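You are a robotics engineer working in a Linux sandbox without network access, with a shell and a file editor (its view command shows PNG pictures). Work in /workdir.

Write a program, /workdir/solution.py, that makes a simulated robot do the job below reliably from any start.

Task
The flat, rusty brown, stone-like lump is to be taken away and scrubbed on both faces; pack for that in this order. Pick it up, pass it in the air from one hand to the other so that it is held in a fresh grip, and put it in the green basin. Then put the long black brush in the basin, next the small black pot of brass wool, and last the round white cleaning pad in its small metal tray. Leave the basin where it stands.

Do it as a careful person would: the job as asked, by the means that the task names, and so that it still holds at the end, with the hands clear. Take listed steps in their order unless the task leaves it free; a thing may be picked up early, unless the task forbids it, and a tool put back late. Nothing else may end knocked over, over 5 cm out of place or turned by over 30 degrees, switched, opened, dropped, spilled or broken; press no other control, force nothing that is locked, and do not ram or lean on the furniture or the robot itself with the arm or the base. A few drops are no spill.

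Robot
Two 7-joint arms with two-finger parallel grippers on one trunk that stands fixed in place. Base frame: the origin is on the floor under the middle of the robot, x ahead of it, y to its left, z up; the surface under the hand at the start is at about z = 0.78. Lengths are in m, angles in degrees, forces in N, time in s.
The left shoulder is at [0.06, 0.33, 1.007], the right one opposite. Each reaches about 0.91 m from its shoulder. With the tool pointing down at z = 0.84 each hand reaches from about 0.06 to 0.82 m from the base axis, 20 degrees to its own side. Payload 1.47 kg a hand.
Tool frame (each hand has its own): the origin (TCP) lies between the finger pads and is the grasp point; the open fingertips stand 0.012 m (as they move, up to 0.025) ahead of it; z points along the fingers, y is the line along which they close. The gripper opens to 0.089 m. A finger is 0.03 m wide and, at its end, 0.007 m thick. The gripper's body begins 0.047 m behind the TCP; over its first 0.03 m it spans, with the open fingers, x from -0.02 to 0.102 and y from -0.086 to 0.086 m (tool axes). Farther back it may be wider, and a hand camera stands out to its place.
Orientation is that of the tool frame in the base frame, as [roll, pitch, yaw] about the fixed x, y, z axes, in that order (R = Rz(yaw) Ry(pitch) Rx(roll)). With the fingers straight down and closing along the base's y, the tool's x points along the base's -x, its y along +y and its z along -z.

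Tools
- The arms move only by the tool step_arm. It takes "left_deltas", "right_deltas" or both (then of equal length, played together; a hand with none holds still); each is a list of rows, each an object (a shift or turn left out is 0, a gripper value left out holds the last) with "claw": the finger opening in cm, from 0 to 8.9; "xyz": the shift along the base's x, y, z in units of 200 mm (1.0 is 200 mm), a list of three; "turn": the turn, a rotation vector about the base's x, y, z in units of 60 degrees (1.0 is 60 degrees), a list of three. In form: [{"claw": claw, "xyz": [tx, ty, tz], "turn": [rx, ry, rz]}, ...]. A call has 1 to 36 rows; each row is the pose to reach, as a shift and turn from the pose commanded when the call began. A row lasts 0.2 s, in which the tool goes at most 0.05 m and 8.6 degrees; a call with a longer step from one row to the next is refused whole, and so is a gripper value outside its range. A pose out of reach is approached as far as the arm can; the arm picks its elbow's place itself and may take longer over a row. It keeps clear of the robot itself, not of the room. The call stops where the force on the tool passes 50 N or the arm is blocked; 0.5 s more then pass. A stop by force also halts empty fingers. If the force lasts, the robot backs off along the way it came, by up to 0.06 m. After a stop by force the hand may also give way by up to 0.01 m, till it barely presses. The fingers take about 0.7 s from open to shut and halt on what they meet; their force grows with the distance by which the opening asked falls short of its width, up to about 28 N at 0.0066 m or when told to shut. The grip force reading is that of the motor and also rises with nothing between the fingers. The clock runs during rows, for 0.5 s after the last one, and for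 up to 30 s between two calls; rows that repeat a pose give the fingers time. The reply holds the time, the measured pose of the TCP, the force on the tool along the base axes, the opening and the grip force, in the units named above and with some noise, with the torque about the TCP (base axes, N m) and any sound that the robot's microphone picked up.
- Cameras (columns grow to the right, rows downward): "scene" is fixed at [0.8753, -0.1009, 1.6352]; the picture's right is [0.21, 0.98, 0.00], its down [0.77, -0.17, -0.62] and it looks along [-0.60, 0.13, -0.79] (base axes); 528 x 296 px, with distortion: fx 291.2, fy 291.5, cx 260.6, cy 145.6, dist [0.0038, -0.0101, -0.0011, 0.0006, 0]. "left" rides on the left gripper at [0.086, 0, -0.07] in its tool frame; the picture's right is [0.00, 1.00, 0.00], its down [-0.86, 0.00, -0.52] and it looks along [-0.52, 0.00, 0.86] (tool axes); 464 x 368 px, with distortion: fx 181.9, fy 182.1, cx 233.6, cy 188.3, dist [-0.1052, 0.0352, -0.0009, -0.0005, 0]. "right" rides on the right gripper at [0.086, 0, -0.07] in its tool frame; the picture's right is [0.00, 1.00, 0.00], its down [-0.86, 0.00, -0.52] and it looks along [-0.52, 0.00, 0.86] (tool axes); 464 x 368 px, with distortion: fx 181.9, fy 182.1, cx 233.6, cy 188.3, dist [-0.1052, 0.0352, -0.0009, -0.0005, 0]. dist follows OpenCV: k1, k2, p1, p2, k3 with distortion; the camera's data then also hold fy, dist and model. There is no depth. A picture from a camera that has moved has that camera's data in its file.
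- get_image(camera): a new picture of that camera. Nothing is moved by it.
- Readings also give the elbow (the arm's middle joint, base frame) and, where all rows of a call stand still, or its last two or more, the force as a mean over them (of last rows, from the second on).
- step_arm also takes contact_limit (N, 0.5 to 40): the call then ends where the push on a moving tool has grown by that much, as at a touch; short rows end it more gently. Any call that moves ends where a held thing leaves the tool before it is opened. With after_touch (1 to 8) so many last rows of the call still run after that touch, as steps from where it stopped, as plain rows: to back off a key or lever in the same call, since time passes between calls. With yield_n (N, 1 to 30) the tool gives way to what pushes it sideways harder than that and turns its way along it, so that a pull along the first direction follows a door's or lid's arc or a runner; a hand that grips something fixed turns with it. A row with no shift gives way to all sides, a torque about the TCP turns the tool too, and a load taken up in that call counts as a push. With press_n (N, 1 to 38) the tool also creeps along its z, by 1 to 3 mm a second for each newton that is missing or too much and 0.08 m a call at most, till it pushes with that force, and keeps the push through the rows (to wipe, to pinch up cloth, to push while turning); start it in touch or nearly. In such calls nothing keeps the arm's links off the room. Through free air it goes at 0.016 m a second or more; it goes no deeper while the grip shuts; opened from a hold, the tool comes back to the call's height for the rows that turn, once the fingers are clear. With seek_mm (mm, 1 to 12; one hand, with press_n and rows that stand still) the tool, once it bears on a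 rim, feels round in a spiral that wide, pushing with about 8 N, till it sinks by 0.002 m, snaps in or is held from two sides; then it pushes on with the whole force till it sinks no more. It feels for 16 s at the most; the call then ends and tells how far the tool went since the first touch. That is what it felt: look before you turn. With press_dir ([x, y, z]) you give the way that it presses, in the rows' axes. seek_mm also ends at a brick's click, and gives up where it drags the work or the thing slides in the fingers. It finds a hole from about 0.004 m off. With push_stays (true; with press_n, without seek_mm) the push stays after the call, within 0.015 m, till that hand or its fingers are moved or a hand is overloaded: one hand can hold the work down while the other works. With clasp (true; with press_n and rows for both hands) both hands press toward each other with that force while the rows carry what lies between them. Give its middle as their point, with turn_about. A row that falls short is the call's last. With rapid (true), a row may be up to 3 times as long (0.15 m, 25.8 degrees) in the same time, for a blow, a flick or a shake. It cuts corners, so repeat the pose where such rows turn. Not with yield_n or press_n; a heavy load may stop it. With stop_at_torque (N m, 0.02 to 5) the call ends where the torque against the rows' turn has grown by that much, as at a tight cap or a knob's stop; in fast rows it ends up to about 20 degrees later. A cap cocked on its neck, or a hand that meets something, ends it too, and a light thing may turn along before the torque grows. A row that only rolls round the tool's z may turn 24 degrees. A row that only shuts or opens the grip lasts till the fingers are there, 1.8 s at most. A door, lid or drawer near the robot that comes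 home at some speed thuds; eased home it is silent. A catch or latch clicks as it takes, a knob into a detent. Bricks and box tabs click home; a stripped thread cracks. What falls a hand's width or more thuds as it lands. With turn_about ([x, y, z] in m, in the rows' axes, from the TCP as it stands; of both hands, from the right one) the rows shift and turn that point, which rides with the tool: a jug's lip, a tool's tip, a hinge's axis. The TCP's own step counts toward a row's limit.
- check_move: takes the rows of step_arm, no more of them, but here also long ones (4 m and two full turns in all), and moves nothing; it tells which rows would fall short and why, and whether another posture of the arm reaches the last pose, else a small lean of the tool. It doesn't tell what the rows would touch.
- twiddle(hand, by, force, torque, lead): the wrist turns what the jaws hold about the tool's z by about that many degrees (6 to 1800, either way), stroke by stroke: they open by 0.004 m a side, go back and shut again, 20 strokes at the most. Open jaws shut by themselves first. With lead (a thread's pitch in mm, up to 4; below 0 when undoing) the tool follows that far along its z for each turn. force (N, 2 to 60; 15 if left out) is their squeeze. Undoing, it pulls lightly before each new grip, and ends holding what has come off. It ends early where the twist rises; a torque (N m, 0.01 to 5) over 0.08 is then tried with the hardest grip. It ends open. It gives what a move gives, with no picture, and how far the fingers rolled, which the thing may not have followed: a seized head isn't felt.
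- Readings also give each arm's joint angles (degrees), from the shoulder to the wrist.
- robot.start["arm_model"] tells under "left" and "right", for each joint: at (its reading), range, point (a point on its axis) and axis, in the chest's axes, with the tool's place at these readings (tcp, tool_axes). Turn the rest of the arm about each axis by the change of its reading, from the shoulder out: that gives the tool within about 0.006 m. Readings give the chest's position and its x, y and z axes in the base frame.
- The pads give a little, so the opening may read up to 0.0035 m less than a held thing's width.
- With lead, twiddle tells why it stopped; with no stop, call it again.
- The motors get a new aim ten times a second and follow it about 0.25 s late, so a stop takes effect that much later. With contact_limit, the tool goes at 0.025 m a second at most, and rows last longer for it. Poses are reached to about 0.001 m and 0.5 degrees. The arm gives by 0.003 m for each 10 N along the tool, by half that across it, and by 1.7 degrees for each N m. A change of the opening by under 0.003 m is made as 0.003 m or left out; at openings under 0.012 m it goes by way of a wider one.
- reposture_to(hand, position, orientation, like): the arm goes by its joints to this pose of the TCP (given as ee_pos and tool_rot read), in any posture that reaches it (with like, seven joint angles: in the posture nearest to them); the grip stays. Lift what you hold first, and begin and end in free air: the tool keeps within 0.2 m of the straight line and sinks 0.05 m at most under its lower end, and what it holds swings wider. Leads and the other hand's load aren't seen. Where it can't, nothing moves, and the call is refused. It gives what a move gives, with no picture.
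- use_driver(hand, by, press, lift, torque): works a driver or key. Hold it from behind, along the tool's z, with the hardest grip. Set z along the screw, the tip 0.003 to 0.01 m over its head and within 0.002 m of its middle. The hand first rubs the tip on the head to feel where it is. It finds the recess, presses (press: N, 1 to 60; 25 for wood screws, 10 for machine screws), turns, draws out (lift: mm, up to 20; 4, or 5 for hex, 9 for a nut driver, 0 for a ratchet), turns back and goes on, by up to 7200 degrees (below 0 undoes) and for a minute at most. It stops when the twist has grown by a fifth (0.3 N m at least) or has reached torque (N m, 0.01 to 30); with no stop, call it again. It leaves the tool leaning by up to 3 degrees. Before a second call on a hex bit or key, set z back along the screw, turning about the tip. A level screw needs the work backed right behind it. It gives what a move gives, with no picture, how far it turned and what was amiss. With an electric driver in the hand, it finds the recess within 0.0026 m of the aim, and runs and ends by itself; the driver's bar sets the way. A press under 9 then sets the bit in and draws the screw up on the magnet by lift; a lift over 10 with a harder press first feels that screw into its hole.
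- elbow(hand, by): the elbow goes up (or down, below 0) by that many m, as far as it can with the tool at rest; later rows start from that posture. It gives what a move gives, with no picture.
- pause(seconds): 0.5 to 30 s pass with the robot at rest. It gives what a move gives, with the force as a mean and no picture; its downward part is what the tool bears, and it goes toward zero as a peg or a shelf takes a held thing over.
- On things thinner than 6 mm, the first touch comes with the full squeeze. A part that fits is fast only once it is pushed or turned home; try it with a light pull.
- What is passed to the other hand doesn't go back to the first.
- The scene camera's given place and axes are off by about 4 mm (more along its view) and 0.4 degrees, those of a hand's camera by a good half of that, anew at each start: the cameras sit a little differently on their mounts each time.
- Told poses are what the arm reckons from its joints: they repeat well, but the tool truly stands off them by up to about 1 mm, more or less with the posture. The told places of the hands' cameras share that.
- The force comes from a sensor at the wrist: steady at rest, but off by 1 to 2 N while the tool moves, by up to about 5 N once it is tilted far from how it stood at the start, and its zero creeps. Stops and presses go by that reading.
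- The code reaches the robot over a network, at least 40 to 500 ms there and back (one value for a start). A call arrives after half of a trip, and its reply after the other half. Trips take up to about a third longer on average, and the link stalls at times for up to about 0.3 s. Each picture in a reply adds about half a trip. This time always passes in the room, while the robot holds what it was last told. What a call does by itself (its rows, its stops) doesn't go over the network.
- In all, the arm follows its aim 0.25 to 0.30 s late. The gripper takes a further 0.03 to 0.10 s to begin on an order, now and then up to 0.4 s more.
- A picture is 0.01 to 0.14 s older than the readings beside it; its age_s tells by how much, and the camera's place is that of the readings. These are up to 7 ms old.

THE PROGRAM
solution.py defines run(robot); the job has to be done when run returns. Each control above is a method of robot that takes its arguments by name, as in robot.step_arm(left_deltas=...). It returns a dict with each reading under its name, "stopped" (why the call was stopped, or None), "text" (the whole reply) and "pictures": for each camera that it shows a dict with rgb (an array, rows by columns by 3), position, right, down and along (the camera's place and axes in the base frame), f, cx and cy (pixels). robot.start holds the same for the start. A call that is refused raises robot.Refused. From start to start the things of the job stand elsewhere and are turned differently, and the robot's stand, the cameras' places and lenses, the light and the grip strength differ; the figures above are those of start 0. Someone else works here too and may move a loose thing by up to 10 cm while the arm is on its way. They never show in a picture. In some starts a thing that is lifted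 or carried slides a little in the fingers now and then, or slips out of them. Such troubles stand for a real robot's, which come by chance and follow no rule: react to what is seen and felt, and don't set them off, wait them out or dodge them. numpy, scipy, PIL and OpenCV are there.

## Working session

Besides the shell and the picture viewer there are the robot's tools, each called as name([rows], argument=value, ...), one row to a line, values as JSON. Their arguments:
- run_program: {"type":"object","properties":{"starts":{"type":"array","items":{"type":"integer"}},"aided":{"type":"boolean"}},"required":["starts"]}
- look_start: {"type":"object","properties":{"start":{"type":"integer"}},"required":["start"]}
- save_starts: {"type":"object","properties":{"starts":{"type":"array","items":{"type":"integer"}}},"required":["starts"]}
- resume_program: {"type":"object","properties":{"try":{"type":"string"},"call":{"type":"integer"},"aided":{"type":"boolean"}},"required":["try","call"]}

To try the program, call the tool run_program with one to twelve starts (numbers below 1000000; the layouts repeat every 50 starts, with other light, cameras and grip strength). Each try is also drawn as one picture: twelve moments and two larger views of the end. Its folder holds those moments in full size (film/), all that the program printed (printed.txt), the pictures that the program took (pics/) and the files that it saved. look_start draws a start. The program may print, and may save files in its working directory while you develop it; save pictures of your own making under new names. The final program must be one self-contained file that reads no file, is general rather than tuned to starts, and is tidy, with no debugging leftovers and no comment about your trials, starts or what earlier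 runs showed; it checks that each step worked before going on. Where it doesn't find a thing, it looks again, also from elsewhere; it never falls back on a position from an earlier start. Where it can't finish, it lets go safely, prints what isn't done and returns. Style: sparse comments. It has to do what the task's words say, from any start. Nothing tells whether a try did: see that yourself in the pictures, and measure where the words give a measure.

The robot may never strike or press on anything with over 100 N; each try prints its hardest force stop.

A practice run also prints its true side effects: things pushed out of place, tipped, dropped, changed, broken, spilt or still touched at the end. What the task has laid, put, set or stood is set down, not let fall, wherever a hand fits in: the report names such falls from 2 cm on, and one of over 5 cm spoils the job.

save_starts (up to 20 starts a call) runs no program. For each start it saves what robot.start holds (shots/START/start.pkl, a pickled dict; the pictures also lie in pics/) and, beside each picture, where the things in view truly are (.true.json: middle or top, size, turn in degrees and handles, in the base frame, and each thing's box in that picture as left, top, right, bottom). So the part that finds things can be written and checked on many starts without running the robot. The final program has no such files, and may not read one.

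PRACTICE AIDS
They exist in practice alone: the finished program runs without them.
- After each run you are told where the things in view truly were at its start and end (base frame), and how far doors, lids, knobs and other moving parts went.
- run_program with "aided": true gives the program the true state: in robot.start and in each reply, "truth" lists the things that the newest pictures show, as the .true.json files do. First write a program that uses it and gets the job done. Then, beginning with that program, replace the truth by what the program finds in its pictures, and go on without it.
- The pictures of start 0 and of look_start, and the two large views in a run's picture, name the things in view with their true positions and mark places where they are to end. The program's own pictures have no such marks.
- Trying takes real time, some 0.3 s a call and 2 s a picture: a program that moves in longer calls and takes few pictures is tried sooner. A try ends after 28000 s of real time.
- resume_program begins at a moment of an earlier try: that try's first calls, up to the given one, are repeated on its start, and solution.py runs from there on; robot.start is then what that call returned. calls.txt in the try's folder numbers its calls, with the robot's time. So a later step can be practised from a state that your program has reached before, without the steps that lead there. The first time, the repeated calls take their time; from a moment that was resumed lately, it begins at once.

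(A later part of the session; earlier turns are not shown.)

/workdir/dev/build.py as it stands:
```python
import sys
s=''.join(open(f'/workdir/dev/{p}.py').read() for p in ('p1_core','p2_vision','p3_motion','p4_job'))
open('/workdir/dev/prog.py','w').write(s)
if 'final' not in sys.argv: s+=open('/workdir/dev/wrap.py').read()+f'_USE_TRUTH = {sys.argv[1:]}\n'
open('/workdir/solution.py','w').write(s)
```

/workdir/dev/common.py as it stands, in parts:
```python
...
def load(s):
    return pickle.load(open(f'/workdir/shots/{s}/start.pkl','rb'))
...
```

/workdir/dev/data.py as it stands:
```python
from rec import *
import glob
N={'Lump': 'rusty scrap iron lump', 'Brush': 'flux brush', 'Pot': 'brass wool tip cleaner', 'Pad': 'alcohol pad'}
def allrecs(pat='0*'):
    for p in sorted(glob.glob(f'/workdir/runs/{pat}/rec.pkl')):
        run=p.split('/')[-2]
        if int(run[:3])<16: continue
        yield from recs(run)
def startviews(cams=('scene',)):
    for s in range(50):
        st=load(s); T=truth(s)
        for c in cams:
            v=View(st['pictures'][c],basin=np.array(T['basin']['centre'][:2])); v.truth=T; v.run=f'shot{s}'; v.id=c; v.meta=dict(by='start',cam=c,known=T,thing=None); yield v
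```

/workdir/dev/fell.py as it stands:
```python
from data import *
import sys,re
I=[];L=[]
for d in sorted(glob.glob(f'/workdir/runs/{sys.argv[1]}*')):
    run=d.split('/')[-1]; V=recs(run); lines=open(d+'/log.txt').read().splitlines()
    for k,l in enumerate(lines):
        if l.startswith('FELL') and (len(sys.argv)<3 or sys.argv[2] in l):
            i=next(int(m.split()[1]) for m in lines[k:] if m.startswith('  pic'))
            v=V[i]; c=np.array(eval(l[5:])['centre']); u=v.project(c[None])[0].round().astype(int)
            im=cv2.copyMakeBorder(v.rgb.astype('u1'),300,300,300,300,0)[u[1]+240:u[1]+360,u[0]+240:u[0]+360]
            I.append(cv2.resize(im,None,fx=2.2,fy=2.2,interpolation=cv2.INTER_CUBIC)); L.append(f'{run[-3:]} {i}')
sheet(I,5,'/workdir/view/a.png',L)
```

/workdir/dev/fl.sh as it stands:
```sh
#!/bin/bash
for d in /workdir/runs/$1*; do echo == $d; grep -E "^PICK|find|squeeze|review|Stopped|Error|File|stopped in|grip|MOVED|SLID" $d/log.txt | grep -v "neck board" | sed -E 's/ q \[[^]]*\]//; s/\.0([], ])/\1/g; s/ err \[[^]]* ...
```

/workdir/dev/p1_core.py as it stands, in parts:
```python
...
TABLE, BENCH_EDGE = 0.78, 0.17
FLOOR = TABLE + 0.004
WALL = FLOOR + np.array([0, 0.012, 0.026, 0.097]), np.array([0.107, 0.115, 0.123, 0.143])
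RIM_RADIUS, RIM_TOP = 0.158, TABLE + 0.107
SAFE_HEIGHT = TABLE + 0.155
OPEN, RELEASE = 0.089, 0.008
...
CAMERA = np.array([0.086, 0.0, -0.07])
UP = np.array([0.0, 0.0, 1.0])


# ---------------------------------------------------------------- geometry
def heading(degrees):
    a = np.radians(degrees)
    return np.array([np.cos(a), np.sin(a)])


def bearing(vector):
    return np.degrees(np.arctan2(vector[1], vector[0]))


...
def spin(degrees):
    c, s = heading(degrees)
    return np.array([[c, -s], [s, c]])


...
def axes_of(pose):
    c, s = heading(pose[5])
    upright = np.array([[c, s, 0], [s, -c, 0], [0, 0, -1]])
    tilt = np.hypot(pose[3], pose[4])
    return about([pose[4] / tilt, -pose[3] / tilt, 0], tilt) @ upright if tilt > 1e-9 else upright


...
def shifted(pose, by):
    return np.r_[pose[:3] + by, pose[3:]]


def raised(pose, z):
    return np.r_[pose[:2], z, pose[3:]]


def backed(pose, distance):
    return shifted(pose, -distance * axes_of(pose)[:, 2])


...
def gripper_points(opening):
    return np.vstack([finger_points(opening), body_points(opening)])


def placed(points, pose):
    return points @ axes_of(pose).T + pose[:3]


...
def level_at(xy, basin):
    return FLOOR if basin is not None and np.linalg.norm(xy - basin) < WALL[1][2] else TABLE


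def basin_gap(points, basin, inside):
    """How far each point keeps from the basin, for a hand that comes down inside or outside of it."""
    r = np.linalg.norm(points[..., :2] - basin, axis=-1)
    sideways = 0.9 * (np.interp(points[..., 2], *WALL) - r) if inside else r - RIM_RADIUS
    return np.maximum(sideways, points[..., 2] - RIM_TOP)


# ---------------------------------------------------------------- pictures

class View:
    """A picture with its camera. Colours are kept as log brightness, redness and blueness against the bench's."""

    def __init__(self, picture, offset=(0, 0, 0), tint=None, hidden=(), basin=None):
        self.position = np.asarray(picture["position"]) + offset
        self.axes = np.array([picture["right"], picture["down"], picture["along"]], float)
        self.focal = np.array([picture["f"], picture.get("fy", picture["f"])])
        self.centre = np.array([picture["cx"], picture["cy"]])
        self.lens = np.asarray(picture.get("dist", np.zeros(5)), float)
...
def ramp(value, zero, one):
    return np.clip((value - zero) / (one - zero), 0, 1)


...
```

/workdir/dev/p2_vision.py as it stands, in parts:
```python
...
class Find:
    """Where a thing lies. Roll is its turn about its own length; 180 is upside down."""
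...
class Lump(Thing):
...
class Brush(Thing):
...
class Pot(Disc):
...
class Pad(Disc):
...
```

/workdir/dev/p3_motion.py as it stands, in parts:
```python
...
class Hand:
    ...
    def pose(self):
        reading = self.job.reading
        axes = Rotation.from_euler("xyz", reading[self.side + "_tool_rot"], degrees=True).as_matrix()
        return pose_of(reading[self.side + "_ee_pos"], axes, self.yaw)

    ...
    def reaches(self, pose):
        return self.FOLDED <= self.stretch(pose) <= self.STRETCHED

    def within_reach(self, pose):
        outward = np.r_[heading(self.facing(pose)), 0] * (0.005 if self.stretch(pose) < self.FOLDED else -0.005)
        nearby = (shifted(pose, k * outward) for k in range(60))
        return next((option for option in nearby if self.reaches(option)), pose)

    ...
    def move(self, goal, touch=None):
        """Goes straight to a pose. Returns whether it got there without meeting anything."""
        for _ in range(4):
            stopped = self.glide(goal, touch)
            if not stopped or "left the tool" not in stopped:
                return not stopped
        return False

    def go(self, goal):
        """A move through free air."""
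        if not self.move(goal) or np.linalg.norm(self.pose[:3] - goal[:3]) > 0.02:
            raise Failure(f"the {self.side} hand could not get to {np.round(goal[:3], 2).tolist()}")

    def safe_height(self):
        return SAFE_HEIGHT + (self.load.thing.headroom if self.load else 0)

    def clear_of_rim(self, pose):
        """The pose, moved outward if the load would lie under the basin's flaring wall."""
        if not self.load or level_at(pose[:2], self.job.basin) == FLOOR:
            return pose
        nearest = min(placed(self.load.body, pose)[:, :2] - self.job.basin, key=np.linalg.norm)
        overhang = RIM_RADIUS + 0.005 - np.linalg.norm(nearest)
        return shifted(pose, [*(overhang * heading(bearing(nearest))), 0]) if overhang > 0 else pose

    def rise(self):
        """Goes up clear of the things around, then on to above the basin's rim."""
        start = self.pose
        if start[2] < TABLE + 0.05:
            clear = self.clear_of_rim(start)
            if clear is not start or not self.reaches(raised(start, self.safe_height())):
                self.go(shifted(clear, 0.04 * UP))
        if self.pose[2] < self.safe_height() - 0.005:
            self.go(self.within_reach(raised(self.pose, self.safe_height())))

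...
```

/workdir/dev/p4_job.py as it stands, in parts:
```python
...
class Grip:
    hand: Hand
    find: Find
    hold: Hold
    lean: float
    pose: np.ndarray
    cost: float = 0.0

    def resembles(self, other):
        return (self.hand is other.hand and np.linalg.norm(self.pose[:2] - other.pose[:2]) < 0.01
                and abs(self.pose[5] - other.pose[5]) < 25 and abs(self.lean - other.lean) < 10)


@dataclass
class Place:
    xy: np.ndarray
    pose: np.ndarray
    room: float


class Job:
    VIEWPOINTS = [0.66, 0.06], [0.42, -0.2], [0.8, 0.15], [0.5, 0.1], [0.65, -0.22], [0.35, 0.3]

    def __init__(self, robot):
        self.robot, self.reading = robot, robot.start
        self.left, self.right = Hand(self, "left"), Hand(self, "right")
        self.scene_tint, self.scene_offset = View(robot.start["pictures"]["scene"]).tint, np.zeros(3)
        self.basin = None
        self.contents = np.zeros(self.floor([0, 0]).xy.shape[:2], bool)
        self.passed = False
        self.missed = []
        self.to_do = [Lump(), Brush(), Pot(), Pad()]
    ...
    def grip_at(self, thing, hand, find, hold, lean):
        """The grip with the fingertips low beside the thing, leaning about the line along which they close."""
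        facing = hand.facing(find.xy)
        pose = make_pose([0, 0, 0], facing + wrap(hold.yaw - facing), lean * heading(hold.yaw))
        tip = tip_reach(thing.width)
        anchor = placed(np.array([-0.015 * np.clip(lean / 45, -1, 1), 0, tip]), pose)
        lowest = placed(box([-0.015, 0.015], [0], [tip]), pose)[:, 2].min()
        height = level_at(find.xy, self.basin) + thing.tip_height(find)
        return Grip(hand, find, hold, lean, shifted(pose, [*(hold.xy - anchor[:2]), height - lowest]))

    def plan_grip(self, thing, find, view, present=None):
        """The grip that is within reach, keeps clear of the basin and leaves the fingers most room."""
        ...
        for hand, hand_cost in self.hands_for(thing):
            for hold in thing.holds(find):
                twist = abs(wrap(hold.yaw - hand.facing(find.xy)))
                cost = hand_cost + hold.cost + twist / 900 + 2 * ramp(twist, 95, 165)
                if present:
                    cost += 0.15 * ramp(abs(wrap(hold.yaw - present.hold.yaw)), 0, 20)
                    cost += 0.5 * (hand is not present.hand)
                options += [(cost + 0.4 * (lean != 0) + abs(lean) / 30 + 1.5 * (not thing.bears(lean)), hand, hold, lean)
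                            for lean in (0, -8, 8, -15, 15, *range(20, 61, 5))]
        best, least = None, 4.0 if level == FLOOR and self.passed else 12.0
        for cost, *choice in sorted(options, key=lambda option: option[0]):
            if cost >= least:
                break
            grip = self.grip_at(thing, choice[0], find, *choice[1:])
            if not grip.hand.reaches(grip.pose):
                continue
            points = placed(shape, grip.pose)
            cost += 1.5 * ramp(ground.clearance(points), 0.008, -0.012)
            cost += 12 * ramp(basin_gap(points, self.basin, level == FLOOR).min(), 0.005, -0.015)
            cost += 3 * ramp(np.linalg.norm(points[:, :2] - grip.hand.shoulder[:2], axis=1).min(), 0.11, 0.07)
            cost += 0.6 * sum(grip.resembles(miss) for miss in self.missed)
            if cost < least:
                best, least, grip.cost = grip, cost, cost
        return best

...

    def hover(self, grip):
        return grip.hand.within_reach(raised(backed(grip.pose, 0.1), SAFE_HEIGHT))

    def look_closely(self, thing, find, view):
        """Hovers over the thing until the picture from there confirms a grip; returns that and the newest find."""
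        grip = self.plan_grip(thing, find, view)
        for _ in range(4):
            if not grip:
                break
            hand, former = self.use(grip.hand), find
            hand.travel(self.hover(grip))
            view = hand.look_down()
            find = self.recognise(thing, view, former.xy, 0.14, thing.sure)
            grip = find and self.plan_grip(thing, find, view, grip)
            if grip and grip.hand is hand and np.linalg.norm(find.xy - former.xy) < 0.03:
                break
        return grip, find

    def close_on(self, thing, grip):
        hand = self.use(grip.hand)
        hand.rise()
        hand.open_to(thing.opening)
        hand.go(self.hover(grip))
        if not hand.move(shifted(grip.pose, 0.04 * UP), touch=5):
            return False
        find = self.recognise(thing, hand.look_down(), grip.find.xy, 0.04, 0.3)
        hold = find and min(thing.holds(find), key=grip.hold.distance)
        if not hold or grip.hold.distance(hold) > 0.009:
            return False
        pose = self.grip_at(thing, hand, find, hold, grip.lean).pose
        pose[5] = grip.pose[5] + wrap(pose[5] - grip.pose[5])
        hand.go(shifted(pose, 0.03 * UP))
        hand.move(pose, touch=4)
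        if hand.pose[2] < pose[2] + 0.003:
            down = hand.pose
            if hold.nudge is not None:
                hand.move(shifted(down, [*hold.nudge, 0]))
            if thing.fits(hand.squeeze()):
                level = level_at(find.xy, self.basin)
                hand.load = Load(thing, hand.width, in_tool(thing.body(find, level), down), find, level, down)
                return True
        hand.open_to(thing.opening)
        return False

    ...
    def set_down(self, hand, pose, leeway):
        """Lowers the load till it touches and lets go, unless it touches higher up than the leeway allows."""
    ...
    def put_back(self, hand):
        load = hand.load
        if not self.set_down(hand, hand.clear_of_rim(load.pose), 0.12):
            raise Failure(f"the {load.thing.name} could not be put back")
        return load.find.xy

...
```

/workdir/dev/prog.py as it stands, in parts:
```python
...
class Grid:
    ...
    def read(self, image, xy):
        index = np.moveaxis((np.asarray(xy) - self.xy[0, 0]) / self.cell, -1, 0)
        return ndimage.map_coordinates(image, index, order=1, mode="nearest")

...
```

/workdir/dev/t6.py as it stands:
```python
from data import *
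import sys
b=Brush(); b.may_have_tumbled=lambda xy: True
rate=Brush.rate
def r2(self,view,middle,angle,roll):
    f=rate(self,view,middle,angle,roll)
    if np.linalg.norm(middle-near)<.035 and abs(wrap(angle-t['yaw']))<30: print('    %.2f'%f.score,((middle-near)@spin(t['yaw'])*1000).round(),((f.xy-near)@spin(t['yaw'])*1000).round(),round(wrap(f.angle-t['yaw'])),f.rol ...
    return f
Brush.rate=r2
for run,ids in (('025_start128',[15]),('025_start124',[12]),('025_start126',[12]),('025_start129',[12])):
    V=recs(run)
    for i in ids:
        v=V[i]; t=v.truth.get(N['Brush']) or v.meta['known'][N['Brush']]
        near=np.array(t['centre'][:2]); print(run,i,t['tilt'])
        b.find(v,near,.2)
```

run_program(starts=[124,128,131,132,133,134], aided=true)

```text
start 124: the program ran to its end; ended at 400 s after 179 calls; force stops 0; side effects: none; picture: runs/026_start124/film.png
truly, at the start (base frame, m): rusty scrap iron lump middle [0.371, -0.325, 0.792], turned 45.0 degrees; basin top [0.34, 0.13, 0.784], turned 90.0 degrees; flux brush middle [0.62, -0.015, 0.789], turned 94.0 degrees; brass wool tip cleaner middle [0.54, 0.13, 0.795], turned 90.0 degrees; alcohol pad middle [0.652, 0.123, 0.787], turned 97.0 degrees; basin middle [0.34, 0.13, 0.833], turned 90.0 degrees; insulating tape middle [0.5, -0.165, 0.789], turned 90.0 degrees; lid middle [0.52, -0.07, 0.798], turned 90.0 degrees; rosin tin middle [0.52, -0.07, 0.79], turned 90.0 degrees; tube neck board middle [0.535, -0.281, 0.789], turned 90.0 degrees; soldering iron middle [0.573, 0.23, 0.825], turned -180.0 degrees; solder reel middle [0.566, 0.028, 0.794], turned 70.0 degrees; soldering iron stand middle [0.58, 0.23, 0.807], turned 90.0 degrees; soldering station middle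 [0.544, 0.38, 0.83], turned 90.0 degrees
truly, at the end (base frame, m): rusty scrap iron lump middle [0.34, 0.078, 0.796], turned 93.0 degrees; basin top [0.34, 0.13, 0.784], turned 90.0 degrees; flux brush middle [0.291, 0.138, 0.789], turned 84.0 degrees; brass wool tip cleaner middle [0.354, 0.177, 0.799], turned 94.0 degrees; alcohol pad middle [0.412, 0.138, 0.791], turned -118.0 degrees; cross screwdriver middle [0.23, -0.45, 0.795], turned 90.0 degrees; soldering station plug middle [0.52, 0.653, 0.88], turned 0.0 degrees; soldering station middle [0.544, 0.38, 0.83], turned 90.0 degrees; soldering station cord middle [0.514, 0.56, 0.794]; anode cap middle [0.545, -0.445, 0.787], turned 90.0 degrees; degaussing lead middle [0.599, -0.556, 0.8]; tube screw middle [0.571, -0.682, 0.837], turned 99.0 degrees; temperature dial middle [0.618, 0.398, 0.813], turned to 0.0 degrees (shut 0.0, open 270.0); tube neck board middle [0.535, -0.281, 0.789], turned 90.0 degrees; soldering station switch middle [0.611, 0.344, 0.814], turned to -12.0 degrees (shut -12.0, open 12.0); basin middle [0.34, 0.13, 0.833], turned 90.0 degrees
truly, parts that move: temperature dial turns from 0 (shut) to 270 (open) degrees: 0 at the start, 0 to 0 on the way, 0 at the end; soldering station switch turns from -12 (shut) to 12 (open) degrees: -12 at the start, -12 to -12 on the way, -12 at the end
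forced; fetching it again
forced; fetching it again
forced; fetching it again
forced; fetching it again
All four things are in the basin.
cpu 17 s pics 36 calls 179

start 128: the program ran to its end; ended at 445 s after 167 calls; force stops 0; side effects: flux brush was dropped, not set down; flux brush was let fall 19 cm into its place; picture: runs/026_start128/film.png
truly, at the start (base frame, m): rusty scrap iron lump middle [0.414, -0.209, 0.792], turned 13.0 degrees; basin top [0.39, 0.18, 0.784], turned 90.0 degrees; flux brush middle [0.67, 0.035, 0.789], turned 94.0 degrees; brass wool tip cleaner middle [0.59, 0.18, 0.795], turned 90.0 degrees; alcohol pad middle [0.709, 0.177, 0.787], turned -145.0 degrees; basin middle [0.39, 0.18, 0.833], turned 90.0 degrees; insulating tape middle [0.55, -0.115, 0.789], turned 90.0 degrees; lid middle [0.57, -0.02, 0.798], turned 90.0 degrees; rosin tin middle [0.57, -0.02, 0.79], turned 90.0 degrees; tube neck board middle [0.585, -0.231, 0.789], turned 90.0 degrees; solder reel middle [0.616, 0.077, 0.794], turned 70.0 degrees; soldering iron middle [0.623, 0.28, 0.825], turned -180.0 degrees; soldering station middle [0.594, 0.43, 0.83], turned 90.0 degrees
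truly, at the end (base frame, m): rusty scrap iron lump middle [0.388, 0.132, 0.796], turned -77.0 degrees; basin top [0.39, 0.18, 0.784], turned 90.0 degrees; flux brush middle [0.837, 0.066, 0.791], turned 99.0 degrees; brass wool tip cleaner middle [0.59, 0.18, 0.795], turned 90.0 degrees; alcohol pad middle [0.709, 0.177, 0.787], turned -145.0 degrees; cross screwdriver middle [0.28, -0.4, 0.795], turned 90.0 degrees; soldering station middle [0.594, 0.43, 0.83], turned 90.0 degrees; soldering station plug middle [0.57, 0.703, 0.88], turned 0.0 degrees; basin middle [0.39, 0.18, 0.833], turned 90.0 degrees; soldering station cord middle [0.564, 0.61, 0.794]; anode cap middle [0.595, -0.395, 0.787], turned 90.0 degrees; degaussing lead middle [0.649, -0.506, 0.8]
truly, parts that move: soldering station switch turns from -12 (shut) to 12 (open) degrees: -12 at the start, -12 to -12 on the way, -12 at the end; lighter lever slides from 0 (shut) to 3 (open) mm: -0 at the start, -0 to -0 on the way, -0 at the end; temperature dial turns from 0 (shut) to 270 (open) degrees: 0 at the start, 0 to 0 on the way, 0 at the end; bench power supply switch turns from -12 (shut) to 12 (open) degrees: -12 at the start, -12 to -12 on the way, -12 at the end
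forced; fetching it again
forced; fetching it again
Stopped: the black brush could not be found in reach. Not in the basin: black brush, pot of brass wool, cleaning pad.
cpu 47 s pics 50 calls 167

start 131: the program ran to its end; ended at 548 s after 211 calls; force stops 0; side effects: none; picture: runs/026_start131/film.png
truly, at the start (base frame, m): rusty scrap iron lump middle [0.354, -0.229, 0.792], turned 170.0 degrees; basin top [0.39, 0.08, 0.784], turned 90.0 degrees; flux brush middle [0.495, -0.352, 0.789], turned -107.0 degrees; brass wool tip cleaner middle [0.59, 0.08, 0.795], turned 90.0 degrees; alcohol pad middle [0.675, 0.09, 0.787], turned 90.0 degrees; basin middle [0.39, 0.08, 0.833], turned 90.0 degrees; insulating tape middle [0.55, -0.215, 0.789], turned 90.0 degrees; lid middle [0.57, -0.12, 0.798], turned 90.0 degrees; rosin tin middle [0.57, -0.12, 0.79], turned 90.0 degrees; tube neck board middle [0.585, -0.331, 0.789], turned 90.0 degrees
truly, at the end (base frame, m): rusty scrap iron lump middle [0.389, 0.026, 0.796], turned 100.0 degrees; basin top [0.391, 0.081, 0.784], turned 90.0 degrees; flux brush middle [0.343, 0.098, 0.793], turned -119.0 degrees; brass wool tip cleaner middle [0.411, 0.126, 0.799], turned 154.0 degrees; alcohol pad middle [0.458, 0.066, 0.791], turned -99.0 degrees; cross screwdriver middle [0.28, -0.5, 0.795], turned 90.0 degrees; soldering station cord middle [0.564, 0.51, 0.794]; soldering station middle [0.594, 0.33, 0.83], turned 90.0 degrees; anode cap middle [0.595, -0.495, 0.787], turned 90.0 degrees; tube neck board middle [0.585, -0.331, 0.789], turned 90.0 degrees
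truly, parts that move: soldering station switch turns from -12 (shut) to 12 (open) degrees: -12 at the start, -12 to -12 on the way, -12 at the end; temperature dial turns from 0 (shut) to 270 (open) degrees: 0 at the start, 0 to 0 on the way, 0 at the end
forced; fetching it again
the rusty lump slipped from the left hand; fetching it again
forced; fetching it again
forced; fetching it again
forced; fetching it again
All four things are in the basin.
cpu 21 s pics 43 calls 211

start 132: the program ran to its end; ended at 389 s after 145 calls; force stops 0; side effects: flux brush was dropped, not set down; flux brush was let fall 17 cm into its place; picture: runs/026_start132/film.png
truly, at the start (base frame, m): rusty scrap iron lump middle [0.348, -0.112, 0.792], turned -93.0 degrees; basin top [0.39, 0.18, 0.784], turned 90.0 degrees; flux brush middle [0.67, 0.035, 0.789], turned 94.0 degrees; brass wool tip cleaner middle [0.651, 0.182, 0.795], turned -44.0 degrees; alcohol pad middle [0.908, 0.274, 0.787], turned 90.0 degrees; basin middle [0.39, 0.18, 0.833], turned 90.0 degrees; soldering iron middle [0.623, 0.28, 0.825], turned -180.0 degrees; soldering station middle [0.594, 0.43, 0.83], turned 90.0 degrees; lid middle [0.57, -0.02, 0.798], turned 90.0 degrees; insulating tape middle [0.55, -0.115, 0.789], turned 90.0 degrees; soldering iron stand middle [0.63, 0.28, 0.807], turned 90.0 degrees; rosin tin middle [0.57, -0.02, 0.79], turned 90.0 degrees; solder reel middle [0.616, 0.078, 0.794], turned 70.0 degrees; soldering station switch middle [0.661, 0.394, 0.814], turned to -12.0 degrees (shut -12.0, open 12.0); tube neck board middle [0.585, -0.231, 0.789], turned 90.0 degrees; temperature dial middle [0.668, 0.448, 0.813], turned to 0.0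 degrees (shut 0.0, open 270.0)
truly, at the end (base frame, m): rusty scrap iron lump middle [0.39, 0.137, 0.796], turned -86.0 degrees; basin top [0.39, 0.18, 0.784], turned 90.0 degrees; flux brush middle [0.576, 0.078, 0.801], turned 95.0 degrees; brass wool tip cleaner middle [0.651, 0.182, 0.795], turned -44.0 degrees; alcohol pad middle [0.908, 0.274, 0.787], turned 90.0 degrees; cross screwdriver middle [0.28, -0.4, 0.795], turned 90.0 degrees; soldering station middle [0.594, 0.43, 0.83], turned 90.0 degrees; soldering station plug middle [0.57, 0.703, 0.88], turned 0.0 degrees; basin middle [0.39, 0.18, 0.833], turned 90.0 degrees; soldering station cord middle [0.564, 0.61, 0.794]; anode cap middle [0.595, -0.395, 0.787], turned 90.0 degrees
truly, parts that move: soldering station switch turns from -12 (shut) to 12 (open) degrees: -12 at the start, -12 to -12 on the way, -12 at the end; temperature dial turns from 0 (shut) to 270 (open) degrees: 0 at the start, 0 to 0 on the way, 0 at the end; lighter lever slides from 0 (shut) to 3 (open) mm: -0 at the start, -0 to -0 on the way, -0 at the end
forced; fetching it again
forced; fetching it again
Stopped: the black brush could not be found in reach. Not in the basin: black brush, pot of brass wool, cleaning pad.
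cpu 42 s pics 43 calls 145

start 133: the program ran to its end; ended at 426 s after 200 calls; force stops 0; side effects: basin was pushed out of place; flux brush was dropped, not set down; flux brush was let fall 7 cm into its place; picture: runs/026_start133/film.png
truly, at the start (base frame, m): rusty scrap iron lump middle [0.337, -0.301, 0.792], turned -111.0 degrees; basin top [0.34, 0.08, 0.784], turned 90.0 degrees; flux brush middle [0.62, -0.065, 0.789], turned 94.0 degrees; brass wool tip cleaner middle [0.54, 0.08, 0.795], turned 90.0 degrees; alcohol pad middle [0.631, 0.09, 0.787], turned 51.0 degrees; basin middle [0.34, 0.08, 0.833], turned 90.0 degrees; lid middle [0.52, -0.12, 0.798], turned 90.0 degrees; insulating tape middle [0.5, -0.215, 0.789], turned 90.0 degrees; rosin tin middle [0.52, -0.12, 0.79], turned 90.0 degrees; solder reel middle [0.566, -0.022, 0.794], turned 70.0 degrees; tube neck board middle [0.535, -0.331, 0.789], turned 90.0 degrees; soldering iron middle [0.573, 0.18, 0.825], turned -180.0 degrees; soldering station middle [0.544, 0.33, 0.83], turned 90.0 degrees; soldering iron stand middle [0.58, 0.18, 0.807], turned 90.0 degrees
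truly, at the end (base frame, m): rusty scrap iron lump middle [0.344, 0.099, 0.796], turned -12.0 degrees; basin top [0.347, 0.147, 0.784], turned 95.0 degrees; flux brush middle [0.298, 0.157, 0.79], turned 78.0 degrees; brass wool tip cleaner middle [0.495, 0.101, 0.795], turned 92.0 degrees; alcohol pad middle [0.631, 0.09, 0.787], turned 51.0 degrees; soldering station plug middle [0.52, 0.603, 0.88], turned 0.0 degrees; cross screwdriver middle [0.23, -0.5, 0.795], turned 90.0 degrees; soldering station cord middle [0.514, 0.51, 0.794]; soldering station middle [0.544, 0.33, 0.83], turned 90.0 degrees; anode cap middle [0.545, -0.495, 0.787], turned 90.0 degrees; tube neck board middle [0.535, -0.331, 0.789], turned 90.0 degrees; basin middle [0.347, 0.147, 0.833], turned 95.0 degrees; temperature dial middle [0.618, 0.348, 0.813], turned to 0.0 degrees (shut 0.0, open 270.0); bench power supply plug middle [0.68, 0.603, 0.88], turned 0.0 degrees; insulating tape middle [0.5, -0.215, 0.789], turned 90.0 degrees; soldering station switch middle [0.611, 0.294, 0.814], turned to -12.0 degrees (shut -12.0, open 12.0)
truly, parts that move: temperature dial turns from 0 (shut) to 270 (open) degrees: 0 at the start, 0 to 0 on the way, 0 at the end; soldering station switch turns from -12 (shut) to 12 (open) degrees: -12 at the start, -12 to -12 on the way, -12 at the end; bench power supply switch turns from -12 (shut) to 12 (open) degrees: -12 at the start, -12 to -12 on the way, -12 at the end
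forced; fetching it again
forced; fetching it again
forced; fetching it again
Stopped: the pot of brass wool could not be found in reach. Not in the basin: pot of brass wool, cleaning pad.
cpu 30 s pics 60 calls 200

start 134: the program ran to its end; ended at 438 s after 189 calls; force stops 0; side effects: none; picture: runs/026_start134/film.png
truly, at the start (base frame, m): rusty scrap iron lump middle [0.279, -0.254, 0.792], turned 165.0 degrees; basin top [0.34, 0.13, 0.784], turned 90.0 degrees; flux brush middle [0.62, -0.015, 0.789], turned 94.0 degrees; brass wool tip cleaner middle [0.54, 0.13, 0.795], turned 90.0 degrees; alcohol pad middle [0.646, 0.138, 0.787], turned 31.0 degrees; basin middle [0.34, 0.13, 0.833], turned 90.0 degrees; insulating tape middle [0.5, -0.165, 0.789], turned 90.0 degrees; soldering iron middle [0.573, 0.23, 0.825], turned -180.0 degrees; lid middle [0.52, -0.07, 0.798], turned 90.0 degrees; soldering station middle [0.544, 0.38, 0.83], turned 90.0 degrees; rosin tin middle [0.52, -0.07, 0.79], turned 90.0 degrees; soldering iron stand middle [0.58, 0.23, 0.807], turned 90.0 degrees; tube neck board middle [0.535, -0.281, 0.789], turned 90.0 degrees; solder reel middle [0.566, 0.028, 0.794], turned 70.0 degrees; soldering station switch middle [0.611, 0.344, 0.814], turned to -12.0 degrees (shut -12.0, open 12.0)
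truly, at the end (base frame, m): rusty scrap iron lump middle [0.34, 0.078, 0.796], turned 93.0 degrees; basin top [0.341, 0.13, 0.784], turned 90.0 degrees; flux brush middle [0.29, 0.144, 0.793], turned -96.0 degrees; brass wool tip cleaner middle [0.342, 0.176, 0.799], turned 64.0 degrees; alcohol pad middle [0.411, 0.143, 0.791], turned -132.0 degrees; cross screwdriver middle [0.23, -0.45, 0.795], turned 90.0 degrees; soldering station plug middle [0.52, 0.653, 0.88], turned 0.0 degrees; soldering station middle [0.544, 0.38, 0.83], turned 90.0 degrees; soldering station cord middle [0.514, 0.56, 0.794]; anode cap middle [0.545, -0.445, 0.787], turned 90.0 degrees; temperature dial middle [0.618, 0.398, 0.813], turned to 0.0 degrees (shut 0.0, open 270.0); tube neck board middle [0.535, -0.281, 0.789], turned 90.0 degrees; soldering station switch middle [0.611, 0.344, 0.814], turned to -12.0 degrees (shut -12.0, open 12.0); basin middle [0.341, 0.13, 0.833], turned 90.0 degrees
truly, parts that move: soldering station switch turns from -12 (shut) to 12 (open) degrees: -12 at the start, -12 to -12 on the way, -12 at the end; temperature dial turns from 0 (shut) to 270 (open) degrees: 0 at the start, 0 to 0 on the way, 0 at the end; lighter lever slides from 0 (shut) to 3 (open) mm: -0 at the start, -0 to -0 on the way, -0 at the end
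forced; fetching it again
forced; fetching it again
forced; fetching it again
forced; fetching it again
All four things are in the basin.
cpu 20 s pics 38 calls 189
```

```bash
cd /workdir/dev && grep -H -E "^FALL|^FELL|MOVED.*basin" ../runs/026*/log.txt | sed -E "s/\.0([], ])/\1/g; s/..\/runs\/026_start//; s/\/log.txt//; s/'size': [^]]*\], //; s/'name': '[^']*', //; s/, 'foot.*//; s/, [-0-9.]+, [-0-9.]+, [-0-9.]+\] r/] r/" | awk '/FALL/{printf "\n%s",$0; next} {printf " %s",substr($0,5)}' | cut -c1-200; python fell.py 026 "flux brush"; cp ../view/a.png ../view/b.png; python fell.py 026_start133
```

```text
124:FALL rusty lump 0.41 [0.328, -0.071, 0.966] r 0.201 FELL {'centre': [0.36, -0.18, 0.792], 'yaw': -41, 'tilt': 180
124:FALL black brush 0.69 [0.393, 0.124, 0.994] r 0.052 FELL {'centre': [0.406, 0.118, 0.789], 'yaw': 78, 'tilt': 174
124:FALL pot of brass wool 0.11 [0.522, 0.136, 0.935] r 0.182 FELL {'centre': [0.566, 0.138, 0.795], 'yaw': 99, 'tilt': 180
124:FALL cleaning pad 0.3 [0.582, 0.127, 0.935] r 0.24 FELL {'centre': [0.579, 0.13, 0.787], 'yaw': 47, 'tilt': 0
128:FALL rusty lump 0.3 [0.377, -0.046, 0.966] r 0.226 FELL {'centre': [0.43, -0.146, 0.792], 'yaw': 154, 'tilt': 180
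128:FALL black brush 0.08 [0.638, 0.083, 0.995] r 0.266 FELL {'centre': [0.837, 0.066, 0.791], 'yaw': 99, 'tilt': 95
131:FALL rusty lump 0.58 [0.379, -0.08, 0.965] r 0.158 FELL {'centre': [0.381, -0.17, 0.792], 'yaw': -62, 'tilt': 180
131:FALL black brush 0.08 [0.471, -0.351, 0.995] r 0.437 FELL {'centre': [0.482, -0.317, 0.789], 'yaw': -108, 'tilt': 0
131:FALL pot of brass wool 0.71 [0.464, 0.113, 0.935] r 0.082 FELL {'centre': [0.453, 0.109, 0.799], 'yaw': 67, 'tilt': 0
131:FALL cleaning pad 0.3 [0.611, 0.084, 0.935] r 0.221 FELL {'centre': [0.613, 0.084, 0.787], 'yaw': 48, 'tilt': 0
132:FALL rusty lump 0.48 [0.382, 0.006, 0.966] r 0.178 FELL {'centre': [0.396, -0.088, 0.792], 'yaw': 92, 'tilt': 180
132:FALL black brush 0.27 [0.572, 0.114, 0.995] r 0.195 FELL {'centre': [0.576, 0.078, 0.801], 'yaw': 95, 'tilt': 9
133:FALL rusty lump 0.18 [0.324, -0.173, 0.967] r 0.253 FELL {'centre': [0.324, -0.182, 0.954], 'yaw': -141, 'tilt': 20   MOVED call 38 basin [0.34, 0.08, 0.833] -> [0.348, 0.146, 0.833] d 0.066 yaw 9
133:FALL black brush 0.82 [0.367, 0.156, 0.995] r 0.021 FELL {'centre': [0.339, 0.187, 0.79], 'yaw': -146, 'tilt': 90
133:FALL pot of brass wool 0.09 [0.526, 0.088, 0.935] r 0.187 FELL {'centre': [0.495, 0.101, 0.795], 'yaw': 92, 'tilt': 0
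134:FALL rusty lump 0.18 [0.323, -0.129, 0.966] r 0.259 FELL {'centre': [0.323, -0.14, 0.953], 'yaw': 41, 'tilt': 18
134:FALL black brush 0.01 [0.612, 0.021, 0.995] r 0.293 FELL {'centre': [0.644, 0.001, 0.789], 'yaw': 64, 'tilt': 0
134:FALL pot of brass wool 0.55 [0.437, 0.156, 0.935] r 0.1 FELL {'centre': [0.408, 0.148, 0.799], 'yaw': 39, 'tilt': 0
134:FALL cleaning pad 0.37 [0.559, 0.138, 0.935] r 0.219 FELL {'centre': [0.558, 0.142, 0.787], 'yaw': -6, 'tilt': 0
```

View /workdir/view/b.png

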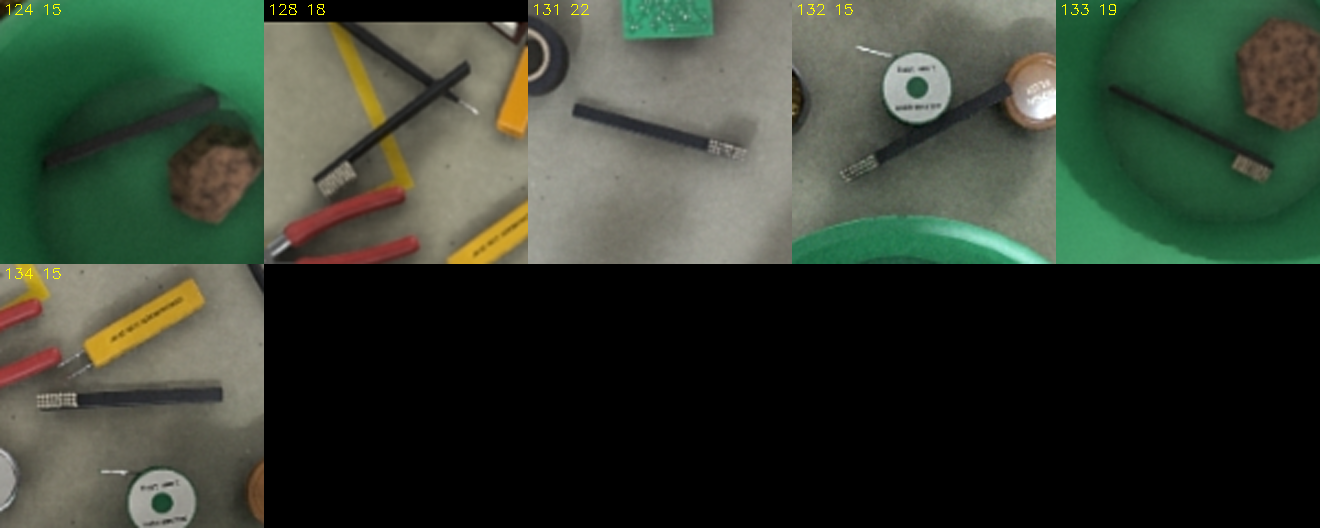

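```bash
cd /workdir/dev && python - <<'E'
s=open('t6.py').read()
import re
s=re.sub(r"for run,ids in \(.*\):","for run,ids in eval(sys.argv[1]):",s)
open('t6.py','w').write(s)
E
python t6.py "(('026_start128',[18]),('026_start132',[15]))"; for r in 128 132; do awk '/^FALL black/{p=1} p' ../runs/026_start$r/log.txt | grep -E "find|grip|gained|squeeze|stopped" | sed -E 's/ q \[[^]]*\]//; s/\.0([], ])/\1/g; s/find black brush//' | cut -c1-110 | head -8; done;  awk '/^FALL pot/{p=1} p' ../runs/026_start133/log.txt | grep -E "find|grip|gained|squeeze|stopped" | sed -E 's/ q \[[^]]*\]//; s/\.0([], ])/\1/g; s/find pot of brass wool//' | cut -c1-110 | head -8
```

```text
026_start128 18 95
    0.11 [-18. -12.] [ -3. -11.] 3 0 [1.0, 0.35, 0.99, 1.0, 0.68, 0.45, 0.37]
    0.02 [-19.  -5.] [-32.  -6.] 2 90 [0.7, 0.58, 0.85, 1.0, 0.11, 0.45, 0.16]
    0.02 [-19.  -5.] [-32.  -6.] 2 -90 [0.7, 0.58, 0.85, 1.0, 0.11, 0.5, 0.11]
    0.00 [-18.  -8.] [-0. -7.] 3 180 [0.0, 0.29, 0.99, 1.0, 0.64, 0.7, 0.38]
    0.01 [23. -9.] [ 14. -10.] 3 0 [0.11, 0.23, 1.0, 1.0, 0.63, 0.48, 0.35]
    0.00 [23. -5.] [-0. -5.] -1 90 [0.7, 1.0, 0.86, 1.0, 0.0, 0.45, 0.11]
    0.00 [23. -5.] [-0. -5.] -1 -90 [0.7, 1.0, 0.86, 1.0, 0.0, 0.98, 0.19]
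    0.13 [23. -6.] [-0. -7.] 3 180 [1.0, 0.29, 0.99, 1.0, 0.65, 0.7, 0.37]
026_start132 15 9
    0.31 [-18.  -1.] [-6. -1.] 0 0 [1.0, 0.92, 0.98, 1.0, 1.0, 0.52, 0.12]
    0.00 [-18.  -1.] [-30.  -2.] 5 90 [0.7, 1.0, 0.43, 1.0, 0.0, 0.45, 0.12]
    0.00 [-18.  -1.] [-30.  -2.] 5 -90 [0.7, 1.0, 0.43, 1.0, 0.0, 0.88, 0.06]
    0.00 [-18.  -1.] [-4. -1.] 0 180 [0.0, 0.94, 0.97, 1.0, 1.0, 0.7, 0.11]
    0.00 [22.  0.] [45.  2.] 4 0 [0.42, 0.56, 0.98, 1.0, 1.0, 0.45, 0.02]
    0.00 [22.  2.] [-4.  0.] 5 90 [0.86, 1.0, 0.32, 1.0, 1.0, 0.63, 0.1]
    0.00 [22.  2.] [-4.  0.] 5 -90 [0.86, 1.0, 0.32, 1.0, 1.0, 0.76, 0.04]
    0.11 [22.  0.] [-4. -1.] 4 180 [1.0, 0.95, 0.97, 1.0, 1.0, 0.7, 0.11]
   pic 18 none [0.837, 0.066, 0.791]
   pic 18 score 0.45 [0.652, -0.095] ang 193 roll 90 ERR [-184.5, -160.9] yaw 94.2 tilt 95
   pic 18 score 0.38 [0.745, -0.082] ang 357 roll 90 ERR [-91.9, -148] yaw -102.5 tilt 95
  grip ('right', [0.635, -0.099, 0.805], [0, 0, 13], 'cost 1.46')
   pic 19 none [0.837, 0.066, 0.791]
  grip ('right', [0.715, -0.08, 0.805], [0, -0, -3], 'cost 1.28')
   pic 20 none [0.837, 0.066, 0.791]
   pic 21 none [0.837, 0.066, 0.791]
   pic 15 none [0.576, 0.078, 0.801]
   pic 15 score 0.50 [0.428, 0.107] ang 292 roll 0 ERR [-147.8, 28.8] yaw -163 tilt 9
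   pic 15 score 0.45 [0.398, 0.184] ang 111 roll 0 ERR [-178.2, 106.3] yaw 15.7 tilt 9
   pic 15 score 0.40 [0.58, 0.047] ang 275 roll 0 ERR [3.7, -31.3] yaw -179.9 tilt 9
  grip ('left', [0.416, 0.136, 0.812], [6, -14, -68], 'cost 3.08')
   pic 16 none [0.576, 0.078, 0.801]
  grip ('left', [0.385, 0.218, 0.809], [0, -0, -69], 'cost 0.05')
   pic 17 none [0.576, 0.078, 0.801]
   pic 27 none [0.495, 0.101, 0.795]
   pic 27 score 0.38 [0.529, 0.175] ang 0 roll 180 ERR [33.8, 74.1] yaw -92 tilt 0
   pic 27 score 0.36 [0.563, -0.026] ang 0 roll 180 ERR [67.8, -126.9] yaw -92 tilt 0
   pic 27 score 0.33 [0.569, 0.177] ang 0 roll 180 ERR [73.8, 76.1] yaw -92 tilt 0
  grip ('left', [0.529, 0.175, 0.814], [-8, -1, 10], 'cost 1.67')
   pic 28 score 0.95 [0.496, 0.099] ang 0 roll 0 ERR [0.8, -1.9] yaw -92 tilt 0
  grip None
  grip ('left', [0.563, -0.026, 0.812], [0, -0, -40], 'cost 0.01')
```

```bash
cd /workdir/dev && cat > reachmap.py <<'E'
from data import *
import sys
class H(Hand):
    def __init__(s,job,side):
        s.job,s.side=job,side; s.outward=1 if side=='left' else -1; s.shoulder=np.array([.06,.33*s.outward,1.007]); s.load=None
job=Job.__new__(Job); job.left,job.right=H(job,'left'),H(job,'right'); job.basin=np.array([.34,.13]); job.missed=[]; job.passed=False
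prog.clutter=lambda view,grid:(np.zeros(grid.xy.shape[:2],bool),)*2
class V:
    def without(s,b): return s
for th,rs,bs in ((Pot(),(.155,.165,.175,.19),(-90,-45,0,45)),(Pad(),(.145,.155,.17),(-90,-45,0,45)),(Lump(),(.165,.18,.195,.21),(-90,-60)),(Brush(),(.14,.155,.17),(-90,-30,0))):
    for r in rs:
        out=[]
        for b in bs:
            for a in ((0,) if isinstance(th,Disc) else (b,b+45,b+90)):
                rr=r+(.06*abs(np.cos(np.radians(a-b))) if isinstance(th,Brush) else 0)
                g=job.plan_grip(th,Find(1,job.basin+rr*heading(b),a),V())
                out.append(f'{g.hand.side[0]}{g.lean:+d}:{g.cost:.1f}' if g else 'None')
        print(type(th).__name__,r,*out)
E
python build.py; python reachmap.py; python - <<'E'
s=open('p1_core.py').read()
s=s.replace('''RIM_RADIUS, RIM_TOP =''','''OUTSIDE = TABLE + np.array([0, 0.03, 0.07, 0.085]), np.array([0.115, 0.128, 0.14, 0.158])
RIM_RADIUS, RIM_TOP =''')
old=s[s.index("def basin_gap("):s.index("# ---------------------------------------------------------------- pictures")]
new='''def basin_gap(points, basin, inside):
    """How far each point keeps from the basin, for a hand that is inside or outside of it."""
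    r, z = np.linalg.norm(points[..., :2] - basin, axis=-1), points[..., 2]
    return np.maximum(0.9 * (np.interp(z, *WALL) - r if inside else r - np.interp(z, *OUTSIDE)), z - RIM_TOP)


def way_out(shape, pose, basin):
    """The shift that takes a shape out from under the basin's rim, which overhangs the bench."""
    if level_at(pose[:2], basin) == FLOOR:
        return np.zeros(3)
    points, outward = placed(shape, pose), bearing(pose[:2] - basin)
    along, across = ((points[points[:, 2] < RIM_TOP, :2] - basin) @ spin(outward)).T
    overlap = np.sqrt(np.maximum((RIM_RADIUS + 0.005) ** 2 - across ** 2, 0)) - along
    return np.r_[overlap.max(initial=0) * heading(outward), 0]


'''
s=s.replace(old,new)
open('p1_core.py','w').write(s)

s=open('p3_motion.py').read()
old=s[s.index("    def clear_of_rim(self"):s.index("        if self.pose[2] < self.safe_height() - 0.005:")]
new='''    def way_out(self, pose, opening):
        shape = gripper_points(opening)
        return way_out(np.vstack([shape, self.load.body]) if self.load else shape, pose, self.job.basin)

    def rise(self):
        """Goes up clear of the things around, then on to above the basin's rim."""
        start = self.pose
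        if start[2] < RIM_TOP:
            out = self.way_out(start, self.width)
            if out.any() or start[2] < TABLE + 0.05 and not self.reaches(raised(start, self.safe_height())):
                self.go(shifted(start, out + ENTRY))
'''
s=s.replace(old,new)
open('p3_motion.py','w').write(s)
s=open('p1_core.py').read()
s=s.replace('''UP = np.array([0.0, 0.0, 1.0])
''','''UP = np.array([0.0, 0.0, 1.0])
ENTRY = 0.04 * UP
''')
open('p1_core.py','w').write(s)

s=open('p4_job.py').read()
s=s.replace('''    pose: np.ndarray
    cost: float = 0.0

    def resembles''','''    pose: np.ndarray
    out: np.ndarray
    cost: float = 0.0

    @property
    def entry(self):
        """Where the last stretch of the way down begins."""
        return shifted(self.pose, self.out + ENTRY)

    @property
    def hover(self):
        return self.hand.within_reach(raised(backed(shifted(self.pose, self.out), 0.1), SAFE_HEIGHT))

    def resembles''')
s=s.replace('''        return Grip(hand, find, hold, lean, shifted(pose, [*(hold.xy - anchor[:2]), height - lowest]))
''','''        pose = shifted(pose, [*(hold.xy - anchor[:2]), height - lowest])
        return Grip(hand, find, hold, lean, pose, hand.way_out(pose, thing.opening))
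''')
s=s.replace('''            cost += 12 * ramp(basin_gap(points, self.basin, level == FLOOR).min(), 0.005, -0.015)
''','''            way_in = points + np.multiply.outer(np.linspace(0, 1, 4), grip.out + ENTRY)[:, None]
            cost += 12 * ramp(basin_gap(way_in, self.basin, level == FLOOR).min(), 0.005, -0.015)
            cost += 20 * np.linalg.norm(grip.out) + 200 * abs(grip.out @ axes_of(grip.pose)[:, 1])
''')
s=s.replace("for lean in (0, -8, 8, -15, 15, *range(20, 61, 5))]","for lean in self.LEANS]")
s=s.replace('''[0.65, -0.22], [0.35, 0.3]
''','''[0.65, -0.22], [0.35, 0.3]
    LEANS = 0, -8, 8, -15, 15, -20, -25, *range(20, 61, 5)
''')
old=s[s.index("    def hover(self, grip):"):s.index("    def look_closely(")]
s=s.replace(old,'')
s=s.replace("self.hover(grip)","grip.hover")
s=s.replace("if not hand.move(shifted(grip.pose, 0.04 * UP), touch=5):","if not hand.move(grip.entry, touch=5):")
s=s.replace("        hand.go(shifted(pose, 0.03 * UP))\n","        hand.go(shifted(pose, 0.75 * (grip.out + ENTRY)))\n")
s=s.replace("if not self.set_down(hand, hand.clear_of_rim(load.pose), 0.12):","if not self.set_down(hand, shifted(load.pose, hand.way_out(load.pose, OPEN)), 0.12):")
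open('p4_job.py','w').write(s)
E
python build.py; echo; python reachmap.py
```

```text
Pot 0.155 r+60:9.8 None None None
Pot 0.165 r+60:4.0 r+60:6.4 l-15:6.7 l+60:6.8
Pot 0.175 l-15:1.0 r+55:2.6 l-15:1.0 l-8:2.8
Pot 0.19 l+0:0.1 l+0:0.1 l+0:0.1 l+0:0.1
Pad 0.145 None None None None
Pad 0.155 None None None None
Pad 0.17 r+60:3.6 r+60:5.5 l-15:5.4 l+60:6.0
Lump 0.165 None None None None None None
Lump 0.18 None r+60:11.0 None None r+60:11.1 None
Lump 0.195 r+60:10.3 r-15:4.8 r-8:7.8 r-15:10.9 r-15:3.7 r-8:7.5
Lump 0.21 r-15:2.1 r-15:3.8 r-15:2.5 r-15:2.0 r-15:2.7 r-15:2.2
Brush 0.14 l+0:0.9 r+20:1.4 None l+0:0.9 l-8:1.6 None l+0:0.9 l-8:1.6 None
Brush 0.155 l+0:0.9 l+0:0.9 None l+0:0.9 l+0:1.0 None l+0:0.9 l+0:1.0 None
Brush 0.17 r+0:0.4 l+0:0.9 None l+0:0.9 l+0:1.0 None l+0:0.9 l+0:1.0 None

Pot 0.155 r+35:2.3 r+35:2.8 l+35:3.9 l+35:3.3
Pot 0.165 l-25:1.5 l-25:1.8 l-25:1.5 l-25:1.9
Pot 0.175 l-15:0.9 l-15:1.1 l-15:0.9 l-15:1.1
Pot 0.19 l+0:0.1 l+0:0.1 l+0:0.1 l+0:0.1
Pad 0.145 r+35:2.5 r+60:3.8 l+35:4.1 l+60:4.2
Pad 0.155 l-25:1.8 l-25:2.3 l-25:1.7 l-25:2.3
Pad 0.17 l-15:1.1 l-15:1.3 l-15:1.1 l-15:1.4
Lump 0.165 None r+30:6.6 None None r+30:6.7 None
Lump 0.18 r+60:8.3 r+25:5.3 r+60:7.6 r+60:9.3 r+25:5.4 r+60:7.7
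Lump 0.195 r+60:5.8 r+25:4.2 r-15:4.2 r+60:6.9 r-15:3.6 r-15:3.9
Lump 0.21 r-15:1.3 r-15:3.8 r-15:2.5 r-15:1.3 r-15:2.7 r-15:2.2
Brush 0.14 l+0:0.9 r+20:1.4 None l+0:0.9 l-8:1.6 None l+0:0.9 l-8:1.6 None
Brush 0.155 l+0:0.9 l+0:0.9 None l+0:0.9 l+0:1.0 None l+0:0.9 l+0:1.0 None
Brush 0.17 r+0:0.7 l+0:0.9 l+60:10.1 l+0:0.9 l+0:1.0 l+60:10.1 l+0:0.9 l+0:1.0 r+60:10.3
```

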